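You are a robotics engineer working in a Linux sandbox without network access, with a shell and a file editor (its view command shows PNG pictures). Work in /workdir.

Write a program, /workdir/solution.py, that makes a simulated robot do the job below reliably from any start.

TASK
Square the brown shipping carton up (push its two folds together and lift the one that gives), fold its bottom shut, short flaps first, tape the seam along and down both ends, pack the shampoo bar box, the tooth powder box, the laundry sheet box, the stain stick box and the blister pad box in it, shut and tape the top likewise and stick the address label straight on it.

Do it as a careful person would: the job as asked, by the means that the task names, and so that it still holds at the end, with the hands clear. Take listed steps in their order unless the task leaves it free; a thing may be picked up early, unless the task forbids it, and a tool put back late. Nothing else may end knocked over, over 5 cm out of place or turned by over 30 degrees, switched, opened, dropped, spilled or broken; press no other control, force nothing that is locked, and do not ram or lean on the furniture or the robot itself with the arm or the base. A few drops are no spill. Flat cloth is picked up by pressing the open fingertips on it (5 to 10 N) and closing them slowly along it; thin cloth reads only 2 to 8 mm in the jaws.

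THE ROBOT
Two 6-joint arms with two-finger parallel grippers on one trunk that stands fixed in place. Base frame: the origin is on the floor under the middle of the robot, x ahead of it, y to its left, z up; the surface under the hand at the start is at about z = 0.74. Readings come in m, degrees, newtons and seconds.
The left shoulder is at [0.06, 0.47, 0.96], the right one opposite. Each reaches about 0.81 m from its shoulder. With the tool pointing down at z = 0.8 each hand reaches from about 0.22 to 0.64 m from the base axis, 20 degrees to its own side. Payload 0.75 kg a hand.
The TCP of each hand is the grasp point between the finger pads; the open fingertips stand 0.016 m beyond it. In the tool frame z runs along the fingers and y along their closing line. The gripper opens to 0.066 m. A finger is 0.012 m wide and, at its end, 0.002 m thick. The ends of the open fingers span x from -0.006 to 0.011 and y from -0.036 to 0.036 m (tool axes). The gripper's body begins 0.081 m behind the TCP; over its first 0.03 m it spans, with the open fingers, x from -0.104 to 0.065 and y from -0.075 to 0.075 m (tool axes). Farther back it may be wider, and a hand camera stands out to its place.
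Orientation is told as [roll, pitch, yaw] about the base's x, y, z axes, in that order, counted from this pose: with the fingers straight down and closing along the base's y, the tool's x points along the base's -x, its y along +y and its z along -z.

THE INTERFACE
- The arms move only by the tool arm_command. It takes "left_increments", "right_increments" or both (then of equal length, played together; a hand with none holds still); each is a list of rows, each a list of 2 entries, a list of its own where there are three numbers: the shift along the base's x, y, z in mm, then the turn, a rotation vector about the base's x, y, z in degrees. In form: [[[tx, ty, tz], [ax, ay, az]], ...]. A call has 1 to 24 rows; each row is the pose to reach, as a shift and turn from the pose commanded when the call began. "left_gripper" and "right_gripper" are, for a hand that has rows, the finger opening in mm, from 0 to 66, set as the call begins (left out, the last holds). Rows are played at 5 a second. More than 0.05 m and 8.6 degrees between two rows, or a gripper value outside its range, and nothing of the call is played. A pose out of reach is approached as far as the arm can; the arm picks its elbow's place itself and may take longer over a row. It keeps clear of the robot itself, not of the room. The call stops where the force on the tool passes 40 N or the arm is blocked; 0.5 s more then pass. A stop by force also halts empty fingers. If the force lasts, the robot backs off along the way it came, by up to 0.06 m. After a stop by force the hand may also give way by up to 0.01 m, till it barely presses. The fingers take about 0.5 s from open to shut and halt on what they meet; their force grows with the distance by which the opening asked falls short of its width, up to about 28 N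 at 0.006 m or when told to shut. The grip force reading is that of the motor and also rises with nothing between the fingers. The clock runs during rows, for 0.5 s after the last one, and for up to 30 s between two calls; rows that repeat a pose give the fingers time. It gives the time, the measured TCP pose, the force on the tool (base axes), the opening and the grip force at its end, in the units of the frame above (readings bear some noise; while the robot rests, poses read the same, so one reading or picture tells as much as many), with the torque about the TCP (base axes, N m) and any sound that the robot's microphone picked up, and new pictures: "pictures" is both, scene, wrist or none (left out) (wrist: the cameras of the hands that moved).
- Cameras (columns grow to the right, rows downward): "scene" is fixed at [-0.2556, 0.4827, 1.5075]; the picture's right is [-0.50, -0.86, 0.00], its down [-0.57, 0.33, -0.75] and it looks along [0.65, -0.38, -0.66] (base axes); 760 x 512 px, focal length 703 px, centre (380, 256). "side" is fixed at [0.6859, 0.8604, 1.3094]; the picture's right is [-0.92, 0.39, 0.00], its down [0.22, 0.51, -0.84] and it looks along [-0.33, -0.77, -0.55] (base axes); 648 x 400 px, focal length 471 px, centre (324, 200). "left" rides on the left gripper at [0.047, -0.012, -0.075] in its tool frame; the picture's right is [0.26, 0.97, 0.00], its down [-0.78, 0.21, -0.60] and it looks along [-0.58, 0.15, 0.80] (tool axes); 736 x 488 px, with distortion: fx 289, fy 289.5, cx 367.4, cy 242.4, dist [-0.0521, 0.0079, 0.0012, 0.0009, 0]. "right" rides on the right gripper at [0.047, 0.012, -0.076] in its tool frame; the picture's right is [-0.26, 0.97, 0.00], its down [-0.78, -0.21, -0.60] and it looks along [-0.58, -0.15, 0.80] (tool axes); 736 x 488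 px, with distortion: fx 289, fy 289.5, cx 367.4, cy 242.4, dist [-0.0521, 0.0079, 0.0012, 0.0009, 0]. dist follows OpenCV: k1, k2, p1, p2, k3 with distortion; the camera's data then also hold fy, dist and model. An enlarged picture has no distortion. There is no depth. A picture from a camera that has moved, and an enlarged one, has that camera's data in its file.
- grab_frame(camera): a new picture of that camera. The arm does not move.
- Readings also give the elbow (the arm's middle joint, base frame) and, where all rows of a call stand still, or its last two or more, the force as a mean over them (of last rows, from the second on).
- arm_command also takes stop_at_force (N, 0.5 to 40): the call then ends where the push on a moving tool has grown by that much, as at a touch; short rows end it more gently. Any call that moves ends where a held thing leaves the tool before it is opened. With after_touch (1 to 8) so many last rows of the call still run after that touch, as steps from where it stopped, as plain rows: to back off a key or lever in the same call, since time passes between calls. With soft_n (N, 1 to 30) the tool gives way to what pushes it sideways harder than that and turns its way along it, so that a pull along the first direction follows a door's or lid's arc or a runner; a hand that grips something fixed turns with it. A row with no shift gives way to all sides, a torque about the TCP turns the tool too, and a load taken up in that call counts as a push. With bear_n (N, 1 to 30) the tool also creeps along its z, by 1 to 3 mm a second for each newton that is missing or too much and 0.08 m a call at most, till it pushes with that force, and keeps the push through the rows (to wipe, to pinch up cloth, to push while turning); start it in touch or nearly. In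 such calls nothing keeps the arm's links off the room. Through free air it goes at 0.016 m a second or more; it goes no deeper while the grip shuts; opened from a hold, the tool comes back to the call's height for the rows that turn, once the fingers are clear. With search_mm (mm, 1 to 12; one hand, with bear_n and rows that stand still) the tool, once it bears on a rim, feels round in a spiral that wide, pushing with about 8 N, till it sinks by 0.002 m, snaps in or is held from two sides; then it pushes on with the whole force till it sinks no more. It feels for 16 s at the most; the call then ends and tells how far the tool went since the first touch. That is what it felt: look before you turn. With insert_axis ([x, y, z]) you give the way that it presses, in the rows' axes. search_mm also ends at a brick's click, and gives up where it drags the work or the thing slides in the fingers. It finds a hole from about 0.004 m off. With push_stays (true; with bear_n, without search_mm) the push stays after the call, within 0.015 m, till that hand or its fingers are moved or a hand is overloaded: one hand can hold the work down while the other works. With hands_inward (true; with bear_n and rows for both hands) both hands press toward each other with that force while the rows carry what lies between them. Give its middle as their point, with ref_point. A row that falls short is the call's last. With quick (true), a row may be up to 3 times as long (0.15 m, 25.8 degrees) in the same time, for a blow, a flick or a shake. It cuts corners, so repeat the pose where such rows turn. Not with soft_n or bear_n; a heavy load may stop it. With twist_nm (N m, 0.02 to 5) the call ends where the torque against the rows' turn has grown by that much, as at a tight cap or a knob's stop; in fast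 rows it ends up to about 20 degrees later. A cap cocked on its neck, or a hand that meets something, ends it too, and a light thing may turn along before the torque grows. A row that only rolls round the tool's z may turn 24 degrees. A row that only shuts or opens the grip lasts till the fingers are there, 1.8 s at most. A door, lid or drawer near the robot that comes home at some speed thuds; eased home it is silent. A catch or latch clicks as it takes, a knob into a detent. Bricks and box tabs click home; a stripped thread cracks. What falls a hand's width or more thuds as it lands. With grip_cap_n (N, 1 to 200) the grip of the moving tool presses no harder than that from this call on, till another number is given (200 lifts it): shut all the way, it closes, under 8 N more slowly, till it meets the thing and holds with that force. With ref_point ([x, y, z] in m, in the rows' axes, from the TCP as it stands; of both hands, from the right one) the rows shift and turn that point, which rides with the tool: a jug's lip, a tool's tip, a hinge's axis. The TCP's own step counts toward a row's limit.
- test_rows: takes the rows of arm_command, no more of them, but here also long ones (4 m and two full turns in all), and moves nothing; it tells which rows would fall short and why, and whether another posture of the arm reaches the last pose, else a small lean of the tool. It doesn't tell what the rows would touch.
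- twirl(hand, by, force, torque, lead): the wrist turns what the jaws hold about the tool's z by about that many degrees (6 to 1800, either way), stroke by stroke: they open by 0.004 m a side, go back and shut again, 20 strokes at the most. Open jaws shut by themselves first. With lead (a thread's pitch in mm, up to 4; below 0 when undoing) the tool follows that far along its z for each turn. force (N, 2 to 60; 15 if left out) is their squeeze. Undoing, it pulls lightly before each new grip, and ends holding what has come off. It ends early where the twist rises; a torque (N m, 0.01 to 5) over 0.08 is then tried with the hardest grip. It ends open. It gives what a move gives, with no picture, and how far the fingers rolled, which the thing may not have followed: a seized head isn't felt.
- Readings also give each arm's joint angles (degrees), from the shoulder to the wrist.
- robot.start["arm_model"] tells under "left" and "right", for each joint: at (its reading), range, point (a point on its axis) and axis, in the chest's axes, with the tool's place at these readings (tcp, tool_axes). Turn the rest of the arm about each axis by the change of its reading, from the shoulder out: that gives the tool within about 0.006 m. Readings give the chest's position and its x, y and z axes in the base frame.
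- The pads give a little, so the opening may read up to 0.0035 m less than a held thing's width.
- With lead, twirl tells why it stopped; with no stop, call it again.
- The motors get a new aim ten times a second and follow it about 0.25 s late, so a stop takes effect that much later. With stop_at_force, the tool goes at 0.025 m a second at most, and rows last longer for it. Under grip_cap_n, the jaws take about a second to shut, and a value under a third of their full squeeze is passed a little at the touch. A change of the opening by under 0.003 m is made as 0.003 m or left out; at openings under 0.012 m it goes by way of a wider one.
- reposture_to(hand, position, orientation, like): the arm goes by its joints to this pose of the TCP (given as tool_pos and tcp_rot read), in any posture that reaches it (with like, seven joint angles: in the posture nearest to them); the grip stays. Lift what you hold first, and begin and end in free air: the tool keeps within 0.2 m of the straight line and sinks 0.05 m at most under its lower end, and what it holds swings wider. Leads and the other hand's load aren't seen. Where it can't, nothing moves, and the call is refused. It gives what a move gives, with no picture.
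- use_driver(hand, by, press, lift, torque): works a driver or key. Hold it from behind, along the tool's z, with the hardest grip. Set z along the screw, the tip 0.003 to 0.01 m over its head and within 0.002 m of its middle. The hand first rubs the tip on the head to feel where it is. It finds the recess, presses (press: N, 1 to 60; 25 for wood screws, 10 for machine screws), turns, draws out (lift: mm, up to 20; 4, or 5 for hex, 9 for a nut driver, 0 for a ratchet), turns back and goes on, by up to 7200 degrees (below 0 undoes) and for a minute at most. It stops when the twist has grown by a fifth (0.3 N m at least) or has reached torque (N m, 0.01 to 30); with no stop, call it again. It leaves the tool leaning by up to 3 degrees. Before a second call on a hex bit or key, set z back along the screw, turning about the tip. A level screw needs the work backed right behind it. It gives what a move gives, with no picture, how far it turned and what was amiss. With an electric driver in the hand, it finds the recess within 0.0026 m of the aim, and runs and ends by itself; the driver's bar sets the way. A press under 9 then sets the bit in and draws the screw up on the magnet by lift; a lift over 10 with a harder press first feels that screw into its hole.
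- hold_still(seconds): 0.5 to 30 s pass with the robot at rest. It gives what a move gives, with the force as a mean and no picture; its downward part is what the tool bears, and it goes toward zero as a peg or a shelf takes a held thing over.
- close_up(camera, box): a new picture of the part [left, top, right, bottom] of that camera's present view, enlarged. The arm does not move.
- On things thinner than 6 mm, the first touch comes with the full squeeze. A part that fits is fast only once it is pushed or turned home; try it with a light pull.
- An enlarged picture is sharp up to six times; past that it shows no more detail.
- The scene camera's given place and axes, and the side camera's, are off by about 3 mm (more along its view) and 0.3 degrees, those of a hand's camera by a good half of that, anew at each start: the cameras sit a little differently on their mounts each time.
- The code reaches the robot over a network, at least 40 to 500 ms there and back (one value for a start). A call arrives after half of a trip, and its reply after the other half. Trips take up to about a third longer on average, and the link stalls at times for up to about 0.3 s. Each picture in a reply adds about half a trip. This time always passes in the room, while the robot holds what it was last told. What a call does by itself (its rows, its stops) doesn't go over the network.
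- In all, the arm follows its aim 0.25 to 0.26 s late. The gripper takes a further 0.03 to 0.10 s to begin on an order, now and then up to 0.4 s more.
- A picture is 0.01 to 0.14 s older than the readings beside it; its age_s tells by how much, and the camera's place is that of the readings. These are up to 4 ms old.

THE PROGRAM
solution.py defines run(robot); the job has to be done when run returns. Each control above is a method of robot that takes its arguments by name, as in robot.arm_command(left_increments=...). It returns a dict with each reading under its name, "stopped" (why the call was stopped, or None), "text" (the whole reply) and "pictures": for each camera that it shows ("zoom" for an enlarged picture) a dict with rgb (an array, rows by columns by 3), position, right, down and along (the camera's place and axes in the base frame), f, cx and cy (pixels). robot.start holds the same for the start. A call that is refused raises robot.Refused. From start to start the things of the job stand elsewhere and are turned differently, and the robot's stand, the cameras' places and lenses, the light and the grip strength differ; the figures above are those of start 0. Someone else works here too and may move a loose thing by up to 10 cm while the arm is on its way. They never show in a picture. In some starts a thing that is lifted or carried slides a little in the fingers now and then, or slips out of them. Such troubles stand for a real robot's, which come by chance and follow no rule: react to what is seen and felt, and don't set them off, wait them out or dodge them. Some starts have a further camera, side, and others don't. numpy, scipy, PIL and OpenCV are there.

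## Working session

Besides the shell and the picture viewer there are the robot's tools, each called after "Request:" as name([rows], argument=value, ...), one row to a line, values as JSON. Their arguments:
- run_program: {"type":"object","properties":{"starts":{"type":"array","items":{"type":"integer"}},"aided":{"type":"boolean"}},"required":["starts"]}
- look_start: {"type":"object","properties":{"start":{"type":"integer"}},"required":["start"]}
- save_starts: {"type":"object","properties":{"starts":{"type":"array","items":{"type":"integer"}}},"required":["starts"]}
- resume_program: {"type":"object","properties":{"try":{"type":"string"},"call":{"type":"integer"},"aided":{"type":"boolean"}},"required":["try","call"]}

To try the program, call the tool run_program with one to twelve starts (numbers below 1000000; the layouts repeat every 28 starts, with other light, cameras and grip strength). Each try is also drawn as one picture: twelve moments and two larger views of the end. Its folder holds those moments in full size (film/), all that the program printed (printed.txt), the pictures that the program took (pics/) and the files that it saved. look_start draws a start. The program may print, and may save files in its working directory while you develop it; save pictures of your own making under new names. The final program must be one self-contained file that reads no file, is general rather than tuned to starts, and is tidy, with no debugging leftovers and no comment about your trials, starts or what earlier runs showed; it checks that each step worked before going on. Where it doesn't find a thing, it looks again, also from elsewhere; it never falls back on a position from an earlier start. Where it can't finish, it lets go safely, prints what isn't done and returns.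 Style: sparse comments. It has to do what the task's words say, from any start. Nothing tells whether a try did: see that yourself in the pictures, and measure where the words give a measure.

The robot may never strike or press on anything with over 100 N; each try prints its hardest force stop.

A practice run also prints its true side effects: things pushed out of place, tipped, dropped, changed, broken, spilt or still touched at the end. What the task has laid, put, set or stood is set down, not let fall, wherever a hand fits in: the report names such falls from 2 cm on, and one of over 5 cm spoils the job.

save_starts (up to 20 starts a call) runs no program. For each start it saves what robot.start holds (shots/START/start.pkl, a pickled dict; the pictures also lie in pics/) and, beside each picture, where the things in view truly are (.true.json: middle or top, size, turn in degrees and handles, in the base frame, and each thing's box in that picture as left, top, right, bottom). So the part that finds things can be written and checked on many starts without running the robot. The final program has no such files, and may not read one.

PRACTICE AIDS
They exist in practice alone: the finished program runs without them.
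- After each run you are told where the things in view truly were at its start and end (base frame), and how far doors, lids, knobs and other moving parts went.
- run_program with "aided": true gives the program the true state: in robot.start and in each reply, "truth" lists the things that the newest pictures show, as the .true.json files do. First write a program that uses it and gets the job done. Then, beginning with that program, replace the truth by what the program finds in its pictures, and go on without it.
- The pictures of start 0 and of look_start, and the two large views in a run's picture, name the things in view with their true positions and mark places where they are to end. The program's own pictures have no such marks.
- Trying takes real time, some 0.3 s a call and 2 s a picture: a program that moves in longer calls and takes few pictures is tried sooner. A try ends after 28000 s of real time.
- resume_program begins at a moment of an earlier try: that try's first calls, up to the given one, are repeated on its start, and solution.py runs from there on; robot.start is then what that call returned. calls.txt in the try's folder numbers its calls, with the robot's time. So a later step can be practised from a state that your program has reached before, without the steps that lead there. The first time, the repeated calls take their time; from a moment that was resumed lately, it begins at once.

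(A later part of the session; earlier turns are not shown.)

```bash
cd /workdir; cat src/a_base.py src/b_arm.py src/d_robot.py
```

```text
"""Erects a flat carton, tapes its bottom, packs five boxes, tapes its top and labels it."""
from contextlib import suppress
from functools import cached_property, partial
from itertools import cycle, islice

import cv2
import numpy as np
from scipy.spatial import cKDTree
from scipy.spatial.transform import Rotation

X, Y, Z = np.eye(3)
TOOL0 = np.diag([-1.0, 1.0, -1.0])
HANDS = ("left", "right")
TABLE = 0.74


def vec(*a):
    return np.array(a, float)


def unit(v):
    v = np.asarray(v, float)
    return v / (np.linalg.norm(v) + 1e-12)


def norm(v):
    return float(np.linalg.norm(v))


def grid(*axes):
    return np.stack(np.meshgrid(*axes, indexing="ij"), -1).reshape(-1, len(axes))


def sincos(degrees):
    return np.sin(np.radians(degrees)), np.cos(np.radians(degrees))


def rot(axis, degrees):
    return from_rotvec(unit(axis) * degrees)


def rotvec(R):
    return Rotation.from_matrix(R).as_rotvec(degrees=True)


def from_rotvec(v):
    return cv2.Rodrigues(np.radians(np.array(v, float)))[0]


def wrap(a, period=360.0):
    return (a + period / 2) % period - period / 2


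def heading(v):
    return float(np.degrees(np.arctan2(v[1], v[0])))


def toward(azimuth, dip=0.0):
    a, d = np.radians([azimuth, dip])
    return vec(np.cos(a) * np.cos(d), np.sin(a) * np.cos(d), -np.sin(d))


class Pose:
    def __init__(self, p, R=None):
        self.p = np.array(p, float)
        self.R = np.eye(3) if R is None else np.array(R, float)

    @property
    def yaw(self):
        return heading(self.R[:, 0])

    def __matmul__(self, o):
        if isinstance(o, Pose):
            return Pose(self.p + self.R @ o.p, self.R @ o.R)
        return np.asarray(o, float) @ self.R.T + self.p

    def inv(self):
        return Pose(-self.R.T @ self.p, self.R.T)

    def moved(self, d):
        return Pose(self.p + d, self.R)

    def turned(self, axis, degrees, about=None):
        R = rot(axis, degrees)
        c = self.p if about is None else np.asarray(about, float)
        return Pose(c + R @ (self.p - c), R @ self.R)

    def blend(self, o, s):
        return Pose(self.p + s * (o.p - self.p), from_rotvec(s * rotvec(o.R @ self.R.T)) @ self.R)

    def gap(self, o):
        return norm(o.p - self.p), norm(rotvec(o.R @ self.R.T))


def level(x, y, z, yaw):
    return Pose((x, y, z), rot(Z, yaw))


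def aim(fingers, closing):
    """Tool axes with z along `fingers` and y as near to `closing` as can be."""
    z = unit(fingers)
    y = unit(np.asarray(closing, float) - z * np.dot(closing, z))
    return np.column_stack([np.cross(y, z), y, z])


def from_rpy(rpy):
    return Rotation.from_euler("xyz", rpy, degrees=True).as_matrix() @ TOOL0


def to_rpy(R):
    return Rotation.from_matrix(R @ TOOL0).as_euler("xyz", degrees=True)


class Block:
    """A cuboid."""

    CORNERS = grid(*[(-0.5, 0.5)] * 3)

    def __init__(self, pose, size):
        self.pose, self.size = pose if isinstance(pose, Pose) else Pose(pose), np.array(size, float)

    def at(self, frame):
        return Block(frame @ self.pose, self.size)

    def distance(self, points):
        d = np.abs((points - self.pose.p) @ self.pose.R) - self.size / 2
        return np.linalg.norm(np.maximum(d, 0), axis=-1) + np.minimum(d.max(-1), 0)

    def corners(self):
        return self.pose @ (self.CORNERS * self.size)
class Chain:
    """One arm's kinematics, taken from the robot's own description."""

    def __init__(self, model, chest):
        keep = [0, 1, 3, 4, 5, 6]
        self.at = np.array(model["at"])[keep]
        self.range = np.array(model["range"])[keep]
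        self.point = np.array(model["point"])[keep] + chest
        self.axis = np.array([unit(a) for a in np.array(model["axis"])[keep]])
        self.tool = Pose(np.array(model["tcp"]) + chest, Rotation.from_matrix(np.array(model["tool_axes"]).T).as_matrix())
        self.shoulder, elbow, wrist = self.point[1], self.point[2], self.point[4]
        self.upper, self.fore, self.hand = norm(elbow - self.shoulder), norm(wrist - elbow), norm(self.tool.p - wrist)
        self.side = self.axis[0][2]
        self.crank = np.degrees(np.arccos((elbow - self.shoulder)[2] / self.upper))
        self.crank *= np.sign(np.dot(elbow - self.shoulder, toward(self.side * self.at[0])))
        self.crank -= self.at[1]

    def solve(self, pose, near=None):
        """Joint angles for a tool pose and their margin to the limits (degrees; below 0: out of reach)."""
        w = pose.p - self.hand * pose.R[:, 2] - self.shoulder
        azimuth, d = heading(w), norm(w)
        c = (d * d - self.upper ** 2 - self.fore ** 2) / (2 * self.upper * self.fore)
        bend = np.degrees(np.arccos(np.clip(c, -1, 0.99)))
        lean = np.degrees(np.arctan2(np.hypot(w[0], w[1]), w[2]))
        lean -= np.degrees(np.arctan2(self.fore * np.sin(np.radians(bend)), self.upper + self.fore * np.cos(np.radians(bend))))
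        local = (rot(Z, azimuth) @ rot(Y, lean + bend)).T @ pose.R
        b = np.degrees(np.arccos(np.clip(local[2, 2], -1, 1)))
        a = heading(local[:, 2])
        if near is not None and b < 1.5:
            a, b = self.side * near[3], b * np.cos(np.radians(a - self.side * near[3]))
        best = None
        for roll, pitch in ((a, b), (wrap(a + 180), -b)):
            spin = heading(((rot(Z, roll) @ rot(Y, pitch)).T @ local)[:, 0])
            q = vec(self.side * azimuth, lean - self.crank, bend + self.crank, self.side * roll, pitch, self.side * spin)
            if near is not None:
                q[[3, 5]] = near[[3, 5]] + wrap(q[[3, 5]] - near[[3, 5]])
            cost = -pitch if near is None else np.abs(q - near)[3:].sum()
            if best is None or cost < best[0]:
                best = cost, q
        q = best[1]
        margin = min((q - self.range[:, 0]).min(), (self.range[:, 1] - q).min(), (self.upper + self.fore - d) * 400)
        return q, margin

    def links(self, q):
        """A point and the axis of each joint, and the tool pose."""
        p, R, points, axes = vec(0, 0, 0), np.eye(3), [], []
        for k in range(6):
            points.append(p + R @ self.point[k])
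            axes.append(R @ self.axis[k])
            R = R @ rot(self.axis[k], q[k] - self.at[k])
            p = points[k] - R @ self.point[k]
        return np.array(points), np.array(axes), Pose(p, R) @ self.tool

    def forward(self, q):
        return self.links(q)[2]

    def jacobian(self, q):
        points, axes, tool = self.links(q)
        return np.vstack([np.cross(axes, tool.p - points).T, axes.T])

    def torques(self, q, loads=()):
        """Joint torques of the arm's own weight and of loads (force, place in the tool frame)."""
        points, axes, tool = self.links(q)
        forces = [(1, -7.8 * Z, (points[1] + points[2]) / 2), (2, -8.8 * Z, (points[2] + points[4]) / 2), (5, -7.8 * Z, tool @ vec(0, 0, -0.1))]
        forces += [(5, f, tool @ p) for f, p in loads]
        return sum((np.cross(p - points, f) * axes).sum(1) * (np.arange(6) <= last) for last, f, p in forces)


BODY = np.vstack([grid((-0.018, 0.018), np.linspace(-0.076, 0.076, 5), (-0.075, -0.1)), grid([-0.104], (-0.022, 0.022), [-0.095]),
                  grid([-0.113], (-0.022, 0.022), [-0.118]), grid([-0.075], (-0.022, 0.022), (-0.09, -0.138)),
                  grid([0.064], (-0.022, 0.022), (-0.072, -0.095)), grid((-0.035, 0.035), (-0.035, 0.035), (-0.15, -0.21))])
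PLATFORM = Block((-0.2, 0, 0.44), (0.76, 1.6, 0.8))


def fingers(jaws):
    shape = ((0.006, 0.002, 0.016), (0.011, 0.012, -0.01), (0.02, 0.022, -0.035))
    return np.array([(0.002 + sx * x, sy * (jaws / 2 + y), z) for sy in (-1, 1) for sx in (-1, 1) for x, y, z in shape])


def hand(azimuth, dip, roll=0.0):
    """Tool axes for fingers pointing that way. Roll 0: jaws level, the hand's high side up; 180: down."""
    z = toward(azimuth, dip)
    return rot(z, roll) @ aim(z, toward(azimuth + 90))


def tip_at(p, R, x=0.0025, y=0.0):
    return Pose(p - R @ vec(x, y, 0.016), R)


class Arm:
    """Turns true tool poses into commands that make up for sag, joint friction and encoder offsets."""

    FRICTION = vec(0.15, 0.22, 0.33, 0.22, 0.18, 0.14)
    LOADED_FRICTION = vec(0, 0.08, 0.02, 0, 0, 0)
    SAG = vec(0.85, 0.15, 0.14, 0.62, 0.35, 1.0)
    FLEX = vec(0, 0.03, 0.1, 0.5, 0.1, 0)

    def __init__(self, name, start):
        self.name = name
        self.chain = Chain(start["arm_model"][name], np.array(start["chest position"], float))
        self.foot = Block(self.chain.shoulder - 0.07 * Z, (0.2, 0.16, 0.12))
        self.offset, self.drift, self.bias, self.way = np.zeros((4, 6))
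        self.push, self.point = vec(0, 0, 0), vec(0, 0, 0.016)
        self.empty()
        self.read(start)
        self.resume()

    def read(self, reply):
        self.told = Pose(reply[self.name + "_tool_pos"], from_rpy(reply[self.name + "_tcp_rot"]))
        self.q = self.chain.solve(self.told, np.delete(reply[self.name + "_joint angles"], 2))[0]
        self.width, self.force = reply[self.name + "_gripper_width"], np.array(reply[self.name + "_ft_force"], float)

    def empty(self):
        self.cargo, self.load, self.held = None, [], []

    def strain(self, q):
        return self.chain.torques(q, self.load + [(-self.push, self.point)])

    def true_joints(self, q):
        return q + self.offset + self.FLEX * self.strain(q)

    @property
    def pose(self):
        return self.chain.forward(self.true_joints(self.q))

    def let_be(self):
        """Take the place where the tool stands as its goal."""
        self.goal, self.aim = self.pose, self.q.copy()

    def resume(self):
        """Start anew from the command that holds the arm where it is."""
        self.let_be()
        self.sent, self.unsure = self.chain.forward(self.q - self.SAG * self.strain(self.q) - self.drift), True

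    def make_sure(self):
        """That command is known only to within the joints' friction. The first free move shows the rest."""
        if self.unsure:
            meant = self.chain.forward(self.aim)
            self.sent, self.unsure = Pose(self.sent.p + self.told.p - meant.p, self.told.R @ meant.R.T @ self.sent.R), False

    def command(self, pose):
        q = self.chain.solve(pose, self.aim + self.offset)[0] - self.offset
        weight = self.strain(q)
        q -= self.FLEX * weight
        step = q - self.aim
        self.way = np.clip(self.way + step / 0.04, -1, 1)
        self.bias *= np.exp(-np.abs(step).max() / 40)
        self.goal, self.aim = pose, q
        band = self.FRICTION + self.LOADED_FRICTION * np.abs(weight)
        low, high = self.chain.range.T
        return self.chain.forward(np.clip(q - self.SAG * weight + band * self.way - self.drift - self.bias, low + 1, high - 1))

    def learn(self):
        """Put what the free arm is off by down to the model."""
        off = np.clip(self.q - self.aim, -1, 1)
        self.drift, self.bias = np.clip(self.drift + 0.35 * off, -1, 1), np.clip(self.bias + 0.65 * off, -1, 1)
        self.aim = self.q.copy()

    def ease(self, poses):
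        """The least margin of these poses to the joints' limits and to a straight wrist (degrees)."""
        return min(min(margin, q[4] - 6) for q, margin in map(self.chain.solve, poses))

    def drawn_in(self, pose, margin=4):
        """The pose, brought toward the shoulder as far as it takes to reach it."""
        way = unit((self.chain.shoulder - pose.p) * (1, 1, 0))
        return next((p for p in (pose.moved(d * way) for d in np.arange(0, 0.2, 0.01)) if self.chain.solve(p)[1] > margin), pose)

    def in_sight(self):
        """The corners of each finger and of what they hold, as the hand's camera has them before it."""
        shape = ((0.009, 0.006, 0.019), (0.014, 0.016, -0.01), (0.03, 0.029, -0.048))
        finger = np.array([(0.002 + sx * x, self.width / 2 + dy, z) for sx in (-1, 1) for x, y, z in shape for dy in (-0.003, y)])
        return [finger, finger * (1, -1, 1), *[Block(b.pose, b.size + 0.01).corners() for b in self.held]]

    def room(self, pose, jaws, blocks):
        """How far the hand, its load and the forearm stay from the blocks (m), and the joints from their limits (degrees)."""
        q, margin = self.chain.solve(pose)
        if margin < 0:
            return 0, margin
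        joints = self.chain.links(q)[0]
        points = np.vstack([np.linspace(joints[4], joints[2], 6), pose @ np.vstack([BODY, fingers(jaws), *[b.corners() for b in self.held]])])
        gaps = np.min([b.distance(points) for b in [*blocks, PLATFORM, self.foot]], 0)
        return min(gaps[:6].min() - 0.04, gaps[6:].min(), points[6:6 + len(BODY), 2].min() - TABLE), min(margin, q[4] - 6)

    @property
    def tip(self):
        return self.pose @ self.point

    @property
    def lag(self):
        return self.goal.p - self.pose.p
class Trouble(Exception):
    """A step did not work."""


def each(value):
    return dict.fromkeys(HANDS, value)


class Machine:
    """Moves both arms."""

    def __init__(self, robot):
        self.robot = robot
        self.arms = {name: Arm(name, robot.start) for name in HANDS}
        self.left, self.right = self.arms.values()
        self.stopped, self.rips = None, 0

    def obstacles(self):
        return []

    def touch_with(self, left, right=None):
        self.left.point, self.right.point = vec(*left), vec(*(right or left))

    def move(self, left=None, right=None, speed=0.15, turn=37.0, grip=None, push=None, rest=0, may_stop=False, **options):
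        """Take the hands along their poses, leg by leg in step (m/s, degrees/s). By hand: grip in mm, push in N at the end."""
        grip = dict(grip or {})
        push = {name: (self.arms[name].push, np.zeros(3) + force) for name, force in (push or {}).items()}
        paths = {name: [] for name in [*grip, *push]}
        paths.update({name: [p] if isinstance(p, Pose) else list(p) for name, p in zip(HANDS, (left, right)) if p is not None})
        legs = max(1, *map(len, paths.values()))
        for name, path in paths.items():
            path.insert(0, self.arms[name].goal)
            path += [path[-1]] * (legs + 1 - len(path))
        gaps = np.array([[path[k].gap(path[k + 1]) for k in range(legs)] for path in paths.values()])
        marks = np.r_[0, np.cumsum((gaps / (0.2 * vec(speed, turn))).max((0, 2)) + 1e-6)]
        marks *= max([1] + [norm(b - a) / 3 / marks[-1] for a, b in push.values()])
        tail = min(0.25 * marks[-1], 0.3) if marks[-1] > 0.5 else 0
        times = np.linspace(0, marks[-1] - tail, int(np.ceil(marks[-1] - tail - 1e-3)) + 1)[1:].tolist()
        times += [marks[-1]] * (rest + (tail > 0 or not times))
        arms = [self.arms[name] for name in paths]
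        rows = [[arm.sent for arm in arms]]
        for time in times:
            s = np.interp(time, marks, np.arange(legs + 1))
            k = min(int(s), legs - 1)
            for name, (old, new) in push.items():
                self.arms[name].push = old + (new - old) * time / marks[-1]
            last, row = rows[-1], [arm.command(paths[arm.name][k].blend(paths[arm.name][k + 1], s - k)) for arm in arms]
            parts = int(max((a.gap(b) / vec(0.048, 8.4)).max() for a, b in zip(last, row))) + 1
            rows += [[a.blend(b, (n + 1) / parts) for a, b in zip(last, row)] for n in range(parts)]
        for first in range(1, len(rows), 24):
            call = dict(options)
            for arm, poses in zip(arms, zip(*rows[first:first + 24])):
                call[arm.name + "_increments"] = [[(1000 * (p.p - arm.sent.p)).tolist(), rotvec(p.R @ arm.sent.R.T).tolist()] for p in poses]
                arm.sent = poses[-1]
                if arm.name in grip:
                    call[arm.name + "_gripper"] = float(grip.pop(arm.name))
            reply = self.robot.arm_command(**call)
            self.stopped = reply.get("stopped") or ("out of reach" if "out of reach" in reply["text"] else None)
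            self.rips += "rip" in str(reply.get("heard"))
            for arm in self.arms.values():
                arm.read(reply)
                if self.stopped:
                    arm.push = vec(0, 0, 0)
                    arm.resume()
            if self.stopped and may_stop:
                return False
            if self.stopped:
                raise Trouble(f"the arms were stopped: {self.stopped}")
        return True

    def both(self, pairs, **options):
        """Move both hands at the card. It may slip off a finger on the way."""
        for _ in range(2):
            if self.move(*zip(*pairs), may_stop=True, **options):
                return
            if "left the tool" not in self.stopped:
                raise Trouble(f"the arms were stopped: {self.stopped}")
            pairs = pairs[-1:]
        self.move(*zip(*pairs), **options)

    def settle(self, *arms, within=0.0008, tries=1):
        """Bring free hands exactly to their goals."""
        for _ in range(tries):
            off = [arm for arm in arms if norm(arm.lag) > within]
            for arm in off:
                if norm(arm.lag) > 0.018:
                    raise Trouble(f"something is in the {arm.name} hand's way")
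                arm.learn()
            if off:
                self.move(**{arm.name: arm.goal for arm in off})

    def feel(self, *arms, first=0.006, reach=0.02, step=0.003):
        """Step the hands down until each is held up."""
        free = {arm: (arm.goal, arm.tip[2]) for arm in arms}
        for far in np.arange(first, reach + step / 2, step):
            self.move(**{arm.name: pose.moved(-far * Z) for arm, (pose, _) in free.items()}, speed=0.025)
            free = {arm: start for arm, start in free.items() if far - (start[1] - arm.tip[2]) < 0.0025}
            if not free:
                return True
        return False

    def route(self, arm, goal):
        """The way by the joints to a pose or to joint angles, arched over what is in the way."""
        here = arm.chain.solve(arm.goal, arm.aim + arm.offset)[0]
        there = arm.chain.solve(goal)[0] if isinstance(goal, Pose) else goal
        steps, blocks, arches = np.linspace(0, 1, 25), self.obstacles(), []
        path = [arm.chain.forward(here + s * (there - here)) for s in steps]
        path = [p.moved(max(0, min(path[0].p[2], path[-1].p[2]) - p.p[2]) * Z) for p in path]
        need = min(0.025, *(arm.room(p, arm.width, blocks)[0] - 0.002 for p in (path[0], path[-1])))
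        for height in np.arange(0, 0.2, 0.04):
            arch = [p.moved(height * min(1, 5 * s, 5 - 5 * s) * Z) for p, s in zip(path, steps)]
            arches.append((min(arm.room(p, arm.width, blocks)[0] for p in arch[1:-1]) - 0.02 * height, arch))
            if arches[-1][0] + 0.02 * height >= need:
                break
        return max(arches, key=lambda a: a[0])[1][1:]

    def swing(self, left=None, right=None, **options):
        paths = {name: self.route(self.arms[name], goal) for name, goal in zip(HANDS, (left, right)) if goal is not None}
        self.move(**paths, **{"speed": 0.2, **options})
        for name in paths:
            self.arms[name].make_sure()
```

```bash
cd /workdir; cat src/h_watch.py src/j_square.py src/o_job.py
```

```text
class Watching(Machine):
    """Keeps track of where things are."""

    def __init__(self, robot):
        super().__init__(robot)
        self.fixed = {name: View(p, name) for name, p in robot.start["pictures"].items() if name in ("scene", "side")}
        self.tables, self.mounts, self.boxes, self.zones = {}, {}, {}, []
        self.flat = self.carton = self.gun = self.label = None
        self.gun_fell = False

    def obstacles(self, but=None):
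        skip = but, self.left.cargo, self.right.cargo
        blocks = [box for name, box in self.boxes.items() if name not in skip]
        if self.gun and "gun" not in skip:
            blocks += [b.at(self.gun) for b in GUN_HULL]
        if self.label:
            blocks.append(FEEDER.at(self.label))
        if self.carton:
            blocks.append(self.carton.hull())
        return blocks

    def picture(self, name, at=None, half=0.25):
        """A hand camera's view, or a fixed camera's, enlarged round a place."""
        whole, box = self.fixed.get(name), None
        if whole and at is not None:
            span = whole.size / whole.size[1] * whole.f[0] * half / norm(whole.pose.p - at)
            box = np.clip(whole.project(at) + np.outer((-1, 1), span), 0, whole.size).astype(int)
        if box is not None and np.ptp(box, axis=0).min() > 30:
            view = View(self.robot.close_up(camera=name, box=box.ravel().tolist())["pictures"]["zoom"], name)
        else:
            view = View(self.robot.grab_frame(camera=name)["pictures"][name], name)
        if not whole:
            arm = self.arms[name]
            view.q, view.mount, view.slack = arm.q.copy(), arm.told.inv() @ view.told, 20
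            view.pose, view.hidden = arm.pose @ view.mount, [arm.pose @ points for points in arm.in_sight()]
        if self.mounts:
            view.pose, view.slack = view.pose @ self.mounts[name], 2
        view.table = self.tables[name] if name in self.tables else table_colour([view])
        return view

    def look(self, at=None, half=0.25, hands=HANDS):
        return [self.picture(name, at, half) for name in (*self.fixed, *hands)]

    def past_carton(self, views):
        """The views, with the carton blanked out."""
        for view in views if self.carton else ():
            view.hidden.append(self.carton.hull().corners())
        return views

    def facing(self, arm, eye, at):
        """A handy pose at `eye` from which the hand's camera sees a place."""
        def cost(pose):
            q, margin = arm.chain.solve(pose)
            return np.abs(q - arm.q).max() - 20 * min(margin, q[4] - 10, 20) - 2e4 * min(arm.room(pose, 0.066, blocks)[0], 0.03)

        d, blocks = unit(at - eye), self.obstacles()
        return min((Pose(eye, rot(d, roll) @ aim(d, X) @ rot(Y, 17)) for roll in range(0, 360, 30)), key=cost)

    def watch(self, at, find, what, hands=HANDS, offset=(-0.06, 0.28, 0.21), half=0.25):
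        """Look at a place with the hands drawn back to their sides, and again from elsewhere if `find` gives nothing."""
        for k, shift in enumerate(((0, 0, 0), (0.07, 0.03, 0.05), (-0.05, -0.06, 0.1))):
            eyes = {name: at + (vec(*offset) + shift) * (1, 1 if name == "left" else -1, 1) for name in hands}
            self.swing(**{name: self.facing(self.arms[name], eye, at) for name, eye in eyes.items()},
                       grip={name: 66 for name in hands if not self.arms[name].cargo}, rest=1)
            found = find(self.look(at, half + 0.12 * k, hands))
            if found:
                return found
        raise Trouble(f"{what} is not to be seen where it should be")

    def see_flat(self):
        self.flat = self.watch(self.flat.p if self.flat else vec(0.42, 0, TABLE), find_flat, "the flat carton", offset=(-0.06, 0.22, 0.26), half=0.3)
        return self.flat

    def see_carton(self, guess=None, **looseness):
        self.carton = guess = (guess or self.carton).resting()
        self.carton = self.watch(guess.pose.p, lambda views: find_carton(views, guess, **looseness), "the carton")
        return self.carton

    def glance(self, **looseness):
        """Check on the carton without moving the hands."""
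        self.carton = find_carton(self.look(self.carton.pose.p), self.carton, **looseness) or self.carton
        return self.carton

    def see_gun(self):
        find = lambda views: find_gun(self.past_carton(views), self.gun, self.gun_fell)
        self.gun = self.watch(self.gun.p, find, "the tape gun", ["right"], (-0.1, 0.02, 0.22), 0.2)

    def see_label(self):
        self.label = self.watch(self.label.p, lambda views: find_label(views[-1:], self.label) or find_label(views, self.label),
                                "the label", ["right"], (-0.08, 0, 0.15), 0.12)

    def learn_arms(self):
        """Look at the flat carton from several postures to learn where the hands truly are."""
        self.mounts = {}
        self.flat = find_flat(self.look(hands=())) or self.see_flat()
        views = self.look(hands=())
        for x, y, z, roll in ((0.33, 0.14, 0.96, -30), (0.27, 0.32, 0.94, -100), (0.47, 0.28, 0.94, -95), (0.52, 0.38, 0.94, 105)):
            eyes = [(vec(x, side * y, z), unit(self.flat.p - vec(x, side * y, z)), side * roll) for side in (1, -1)]
            self.swing(*[Pose(p, rot(d, spin) @ aim(d, np.cross(Z, d)) @ rot(Y, 17)) for p, d, spin in eyes], rest=1)
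            for name, arm in self.arms.items():
                arm.learn()
                views.append(self.picture(name))
        fit = next((fit for fit in (calibrate(views, self.arms, self.flat, reach) for reach in (45, 70, 30)) if fit[3] > 0.25), None)
        if not fit:
            raise Trouble("the pictures of the flat carton don't agree")
        self.flat, offsets, self.mounts, _ = fit
        self.tables = {name: table_colour([v for v in views if v.name == name]) for name in self.mounts}
        for name, arm in self.arms.items():
            arm.offset = offsets[name]
            arm.let_be()

    def chart_table(self, views):
        """Note where a box may be put."""
        spots = Plan.spots(TABLE)
        self.edge, end = find_table(views, max(box.corners()[:, 1].max() for box in self.boxes.values()) + 0.01)
        self.bare = Plan.evidence(views, weigh((range(DARK), -1), ([BARE], 1)), TABLE) > 0.3
        for box in self.boxes.values():
            self.bare |= box.distance(spots) < 0.02
        along, across, _ = (self.edge.inv() @ spots).transpose(2, 0, 1)
        self.bare &= (along > 0) & (across < end - 0.015)

    def survey(self):
        """Find the table's edge, the boxes, the tape gun and the label."""
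        views, found = self.look(hands=()), {}
        finders = {"tape gun": find_gun, "label": find_label, **{name: partial(find_box, name=name) for name in BOXES}}
        for k, (left, right) in enumerate((((0.3, 0.36), (0.33, -0.28)), ((0.48, 0.28), (0.46, -0.42)), ((0.48, 0.5), (0.3, -0.5)), ((0.44, 0.12), (0.44, -0.16)))):
            self.swing(*[Pose((*p, 1.03), hand(0, 90)) for p in (left, right)], rest=1)
            views += [self.picture(name) for name in HANDS]
            if k:
                found = {name: found.get(name) or find(views) for name, find in finders.items()}
                if all(found.values()):
                    self.gun, self.label, self.boxes = found.pop("tape gun"), found.pop("label"), found
                    return self.chart_table(views)
        raise Trouble("not found: " + ", ".join(name for name in found if not found[name]))
# The left hand's dip, the right fingertip's rise and the push, taken in turn till the carton opens.
SQUARING = (71, 0, 14), (66, -0.001, 16), (75, 0.0007, 16), (69, -0.0017, 15)


class Squaring(Handling):
    def choose_place(self):
        """The work place, where the carton can turn clear of the gun, and where the flat carton should lie for squaring."""
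        x, gun = max(0.37, self.edge.p[0] + 0.102), [b.at(self.gun) for b in GUN_HULL]
        y = next((y for y in np.arange(max(x - 0.41, 0) / 2, 0.1, 0.01) if min(b.distance(vec(x, y, GUN_LEVEL)) for b in gun) > 0.168), 0.1)
        self.place = level(x, y, TABLE, -90)
        spots = [level(x, y, TABLE, -90) for y in np.arange(0, 0.16, 0.005)]
        self.berth = next((spot for spot in spots if self.lies_well(spot.moved((0.01, -0.012, 0)))), spots[-1])

    def lies_well(self, flat):
        rim = np.vstack([grid([0.2], np.linspace(-HALF, HALF, 9), [0.02]), grid([0.235], (-0.03, 0, 0.03), [0.02])])
        clear = min(b.at(self.gun).distance(flat @ rim).min() for b in GUN_HULL) > 0.008
        return clear and abs(wrap(flat.yaw + 90)) < 9 and abs(flat.p[0] - self.place.p[0]) < 0.035 and -0.03 < flat.p[1] < self.place.p[1] + 0.1

    def make_room(self):
        """Put aside the boxes that are in the carton's way or that the left hand can't take as they lie."""
        self.choose_place()
        for _ in range(12):
            if self.zones:
                self.find_boxes()
            end = self.flat if self.lies_well(self.flat) else self.berth
            self.zones = [FLAT.at(self.flat.blend(end, s)) for s in (0, 0.25, 0.5, 0.75, 1)]
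            self.zones += [Block((-0.22, 0, 0), (0.05, 0.09, 0.1)).at(end), Block((0, 0, 0), (0.33, 0.33, 0.1)).at(self.place)]
            amiss = [name for name, box in self.boxes.items()
                     if min(zone.distance(footprint(box)).min() for zone in self.zones) < 0.004 or not self.handy(name, box)]
            if not self.put_aside(amiss):
                return

    def drag(self, flat, goal):
        """Press a fingertip of each hand on the flat carton and slide it toward the goal."""
        end = flat.blend(goal, 50 / max(50, flat.gap(goal)[1]))
        pressing = lambda arm, p: tip_at(p, hand(heading(p - arm.chain.shoulder), 77), 0.0075)
        spots = grid(np.linspace(-0.175, 0.175, 11), np.linspace(-0.105, 0.105, 7), [0.008])
        ends = np.array([flat @ spots, flat.blend(end, 0.5) @ spots, end @ spots])
        ease = [np.array([min(arm.ease([pressing(arm, p) for p in way]), 20, 500 * (way[:, 0].min() - max(self.edge.p[0] + 0.01, 0.27))) for way in ends.swapaxes(0, 1)])
                - 30 * np.abs(spots[:, 1]) for arm in self.arms.values()]
        apart = (ends[:, :, None, 1] - ends[:, None, :, 1]).min(0)
        worth = np.minimum(np.minimum.outer(*ease), 200 * (apart - 0.15)) + 10 * apart
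        chosen = spots[list(np.unravel_index(worth.argmax(), worth.shape))]
        at = lambda s, up=0.0: [pressing(arm, flat.blend(end, s) @ p + up * Z) for arm, p in zip(self.arms.values(), chosen)]
        self.touch_with((0.0075, 0, 0.016))
        self.swing(*at(0, 0.2 if self.carton else 0.08), grip=each(0))
        self.move(*at(0, 0.012), speed=0.1)
        self.carton = None
        self.settle(self.left, self.right, within=0.002)
        self.feel(self.left, self.right, first=0.012, reach=0.027)
        chosen[:, 2] = [arm.tip[2] - TABLE for arm in self.arms.values()]
        pulls = {name: 2 * unit(end @ p - flat @ p) - 5 * Z for name, p in zip(HANDS, chosen)}
        self.move(*at(0), push=pulls)
        self.both([at(s) for s in np.linspace(0, 1, 7)[1:]], speed=0.06)
        self.move(push=each(0))
        self.move(*at(1, 0.06))
        self.flat = end

    def slide_flat(self):
        for _ in range(5):
            if self.lies_well(self.see_flat()) or np.all(np.array(self.flat.gap(self.berth)) < (0.008, 3)):
                return
            self.drag(self.flat, self.berth)
        raise Trouble("the flat carton can't be slid to the work place")

    def square(self, flat, over=137):
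        """Push the folds together, lift the right one, and bend the corners well past square so that they stay open."""
        left, right, e, jaws = self.left, self.right, flat.R[:, 0], 0.022
        self.touch_with((0.0075, 0, 0.016), (0.0025, -jaws / 2, 0.016))
        stop = lambda p, dip=66: tip_at(p, hand(flat.yaw, dip, 180), 0.0075)
        hook = lambda p, dip=76: tip_at(p, hand(flat.yaw + 180, dip, 90), 0.0025, -jaws / 2)
        arc = lambda angle: SHORT * (sincos(angle)[1] * e + sincos(angle)[0] * Z)
        heel, toe = flat @ vec(-(LONG + SHORT) / 2, 0, 0.0041), flat @ vec((LONG + SHORT) / 2, 0, 0.002)
        self.swing(stop(heel - 0.012 * e + 0.09 * Z), hook(toe + 0.006 * e + 0.09 * Z), grip={"left": 60, "right": 1000 * jaws})
        self.move(stop(heel - 0.012 * e + 0.012 * Z), hook(toe + 0.006 * e + 0.018 * Z), speed=0.1)
        self.settle(left, right, within=0.002)
        seen = find_flat(self.look(flat.p, 0.3))
        if seen and norm(seen.p - flat.p) > 0.015:
            raise Trouble("the flat carton has been moved")
        self.carton = Carton(flat @ Pose((0, 0, CARD), rot(X, 90)), 0).opened(20)
        self.feel(left, right, first=0.012, reach=0.03)
        heel[2], toe[2] = left.tip[2], right.tip[2] + 0.0066
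        apart = lambda: (right.tip - left.tip) @ e
        # The left fingertip has to meet the lower of the two layers, or it holds the upper one down.
        for dip, rise, force in islice(self.squaring, 3):
            low = heel + 0.01 * (sincos(dip)[1] - sincos(66)[1]) * Z
            self.move(stop(low - 0.012 * e + 0.0015 * Z, dip), hook(toe + 0.006 * e + rise * Z), speed=0.04)
            self.settle(right, within=0.0012, tries=3)
            self.move([stop(low - 0.007 * e, dip), stop(low, dip)], hook(toe + rise * Z), speed=0.02)
            self.move(push={"left": 7 * e - 2 * Z, "right": -7 * e})
            span = apart()
            if span < LONG + SHORT - 0.008:
                raise Trouble("a finger missed the fold")
            self.move(right=hook(toe + arc(10) - arc(2)), speed=0.04, push={"left": force * e - 2 * Z, "right": -force * e})
            if apart() > span - 0.012:
                self.move(stop(heel + 0.0005 * Z), [hook(toe + arc(t) - arc(2)) for t in (21, 31)], speed=0.05, push={"left": 6.5 * e - Z, "right": -6.5 * e})
            if apart() < span - 0.035 or right.tip[2] < toe[2] + 0.05:
                raise Trouble("a finger slipped off the fold")
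            if apart() < span - 0.017:
                break
            self.move(right=[hook(toe + arc(15) - arc(2)), hook(toe + 0.002 * Z)], speed=0.06, push={"left": 2 * e, "right": -2 * e})
            self.move(push=each(0))
        else:
            raise Trouble("the carton did not open")
        shift = ((left.tip - heel) @ e) * e
        heel, pivot = heel + shift, toe + shift - arc(2)
        slid = lambda angle: min(0.13, (arc(31) - arc(angle)) @ e) * e
        # The left fingertip would jam on the table, so it rises with the wall.
        lifted = lambda angle: np.interp(angle, [31, 50, 84], [0.002, 0.004, 0.006]) * Z
        self.move(stop(heel + lifted(31)), push={"left": 6.5 * e})
        for angles, force in ((np.linspace(31, 45, 4), 4), (np.linspace(45, 84, 7), 3)):
            self.move([stop(heel + slid(t) + lifted(t), np.interp(t, [50, 84], [66, 58])) for t in angles[1:]],
                      [hook(pivot + slid(t) + arc(t), np.interp(t, [31, 84], [76, 70])) for t in angles[1:]],
                      speed=0.07, push={"left": force * e, "right": -force * unit(pivot + arc(angles[-1]) - heel)})
        angle = np.degrees(np.arccos(np.clip((SHORT + apart() - span) / SHORT, -1, 1)))
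        self.move(push={"right": -2 * e})
        self.feel(right, first=0.003, reach=0.015)
        pivot = right.tip - arc(angle) - 0.006 * Z
        self.move(right=hook(pivot + arc(angle), 70), speed=0.03)
        self.move(left.goal.moved(0.003 * Z - 0.02 * e), speed=0.04, push={"left": 0})
        self.move(left.goal.moved(-0.22 * left.goal.R[:, 2]))
        bent = lambda t, slack=0.0: hook(pivot + arc(t) * (1 + slack), np.interp(t, [100, over], [70, 62]))
        self.move(right=[bent(t) for t in np.linspace(angle, over, 13)[1:]], speed=0.06)
        self.move(right=[bent(t, (over - t) / 500) for t in np.linspace(over, 95, 7)[1:]], speed=0.06, push={"right": 0})
        self.move(right=[right.goal.moved(0.03 * (Z + e)), right.goal.moved(0.08 * Z + 0.06 * e)])
        self.see_carton(Carton(Pose(pivot - 0.1 * e, flat.R @ rot(X, 90)), 73), skew=15)

    def open_carton(self):
        """A carton that an earlier attempt has left ajar is pressed flat again first."""
        if self.carton and self.carton.corner < 60:
            self.flat = level(*self.carton.opened(0).pose.p[:2], TABLE, self.carton.yaw)
            if self.carton.corner > 4:
                self.drag(self.flat, self.berth)
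            self.carton = None
        if not self.carton:
            self.slide_flat()
            self.square(self.flat)
        if self.carton.corner < 60:
            raise Trouble("the carton springs shut")
        self.flat = None

    def stand(self):
        """Pinch the lying tube by its upper flap, hang it up and set it on its far flaps."""
        arm, tube = self.right, self.carton
        if tube.standing:
            return
        upright = Carton(self.place, tube.corner).resting()
        pinches = [Pose((along, CARD / 2, FLAP - 0.016), rot(Y, lean) @ aim(-Z, -Y)) for along, lean in ((0, 30), (0, 40), (0.015, 45), (0.03, 50))]
        pinch = next((p for p in pinches if arm.ease([upright.flap(BACK, 0) @ p]) > 3), pinches[-1])
        held = lambda carton, bend: carton.flap(BACK, -bend) @ pinch
        start, back = held(tube, 18), 0.05 * tube.pose.R[:, 2]
        arm.point = vec(0, 0, 0)
        self.swing(right=start.moved(back + 0.11 * Z), grip={"right": 55})
        self.move(right=[start.moved(back - 0.016 * Z), start.moved(-0.016 * Z)], speed=0.12)
        self.move(right=start, grip={"right": 0}, speed=0.03, rest=3)
        self.carton = upright
        leg = upright.hinge(FRONT, -1) @ (FLAP * Z)
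        tilted = lambda angle, bend: held(upright, bend).turned(upright.pose.R[:, 0], angle, leg)
        arch = [(start.blend(tilted(22, 16).moved(0.015 * Z), s), np.sin(np.pi * s)) for s in np.linspace(0.02, 1, 16)]
        paths = [[pose.moved(0.05 * bulge ** 0.5 * Z).turned(Z, -twist * bulge) for pose, bulge in arch] for twist in (0, 7, 14, 21)]
        path = max(paths, key=lambda path: min(arm.ease(path), 10))
        self.move(right=[start.moved(0.02 * Z)] + path, speed=0.12, turn=25)
        self.move(right=[tilted(22, 16), tilted(11, 8), tilted(0, 0).moved(-0.001 * Z)], speed=0.06)
        self.move(grip={"right": 40}, rest=2)
        self.move(right=arm.goal.moved(0.04 * Z - 0.05 * Y))
        self.see_carton(upright, skew=8)
class Job(Packing):
    def __init__(self, robot):
        super().__init__(robot)
        self.squaring = cycle(SQUARING)
        self.gun_place, self.grip, self.label_turn = None, HANGING, None

    def steps(self):
        def closing(side):
            return [(f"fold the {side}'s short flaps", self.fold_short), (f"bend the {side}'s long flaps in", self.break_long),
                    (f"shut the {side}", self.shut_long), (f"tape the {side}'s first half", self.tape_half),
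                    ("turn the carton", partial(self.shove, -180)), (f"tape the {side}'s second half", self.tape_half)]

        return [("learn the arms", self.learn_arms), ("find the things", self.survey), ("make room", self.make_room),
                ("square the carton up", self.open_carton), ("stand it on end", self.stand), *closing("bottom"),
                ("lay the carton over", self.lay_over), ("set it upright", self.set_upright),
                *[(f"pack the {name} box", partial(self.pack, name)) for name in STOWAGE], *closing("top"),
                ("lay the label on", self.lay_label), ("press it down", self.press_label)]

    def open_free_hands(self, jaws):
        free = [name for name, arm in self.arms.items() if not arm.cargo]
        if free:
            self.move(grip=dict.fromkeys(free, jaws), rest=2, may_stop=True, grip_cap_n=200)

    def back_off(self):
        """Take the hands away from whatever they touch."""
        self.move(push=each(0), rest=2, may_stop=True)
        for arm in self.arms.values():
            if arm.cargo not in (None, "label") and arm.width < 0.012:
                self.gun_fell |= arm.cargo == "gun"
                arm.empty()
        self.open_free_hands(50)
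        ways = []
        for arm in self.arms.values():
            back = arm.goal.moved((0.01 * Z - 0.03 * arm.goal.R[:, 2]) * (arm.goal.p[2] < 1.02))
            rise = max(np.clip(back.p[2] + 0.1, 0.98, 1.1) - back.p[2], 0)
            ways.append([back, arm.drawn_in(back.moved(rise * Z))])
        self.move(*ways, speed=0.08, may_stop=True)

    def unload(self):
        """Put back what the hands hold."""
        for arm in self.arms.values():
            if arm.cargo == "gun":
                self.put_gun()
            if arm.cargo in self.boxes:
                self.put_down(arm, self.boxes[arm.cargo])

    def recover(self, before):
        """Free the hands and see how things stand. The carton may still be as it was before the step."""
        self.back_off()
        self.unload()
        if self.carton:
            try:
                self.see_carton(skew=15 if self.flat else 5, flaps=15, others=[before] if before else [])
            except Trouble:
                self.carton = None if self.flat else self.carton
                raise
        if self.gun_fell:
            self.see_gun()
            if np.any(np.array(self.gun.gap(self.gun_place)) > (0.02, 10)):
                self.take_gun()
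                self.put_gun()
            self.gun_fell = False

    def attempt(self, step):
        """Gives None once the step has worked, else what went wrong last."""
        before = self.carton
        for k in range(5):
            try:
                if k:
                    self.recover(before)
                step()
                return None
            except (Trouble, self.robot.Refused) as trouble:
                why = str(trouble)
        with suppress(Trouble, self.robot.Refused):
            self.back_off()
            self.unload()
        return why

    def work(self):
        steps = self.steps()
        for k, (_, step) in enumerate(steps):
            why = self.attempt(step)
            if why:
                print(f"Gave up: {why}. Not done:", "; ".join(what for what, _ in steps[k:]))
                return


def run(robot):
    Job(robot).work()
```

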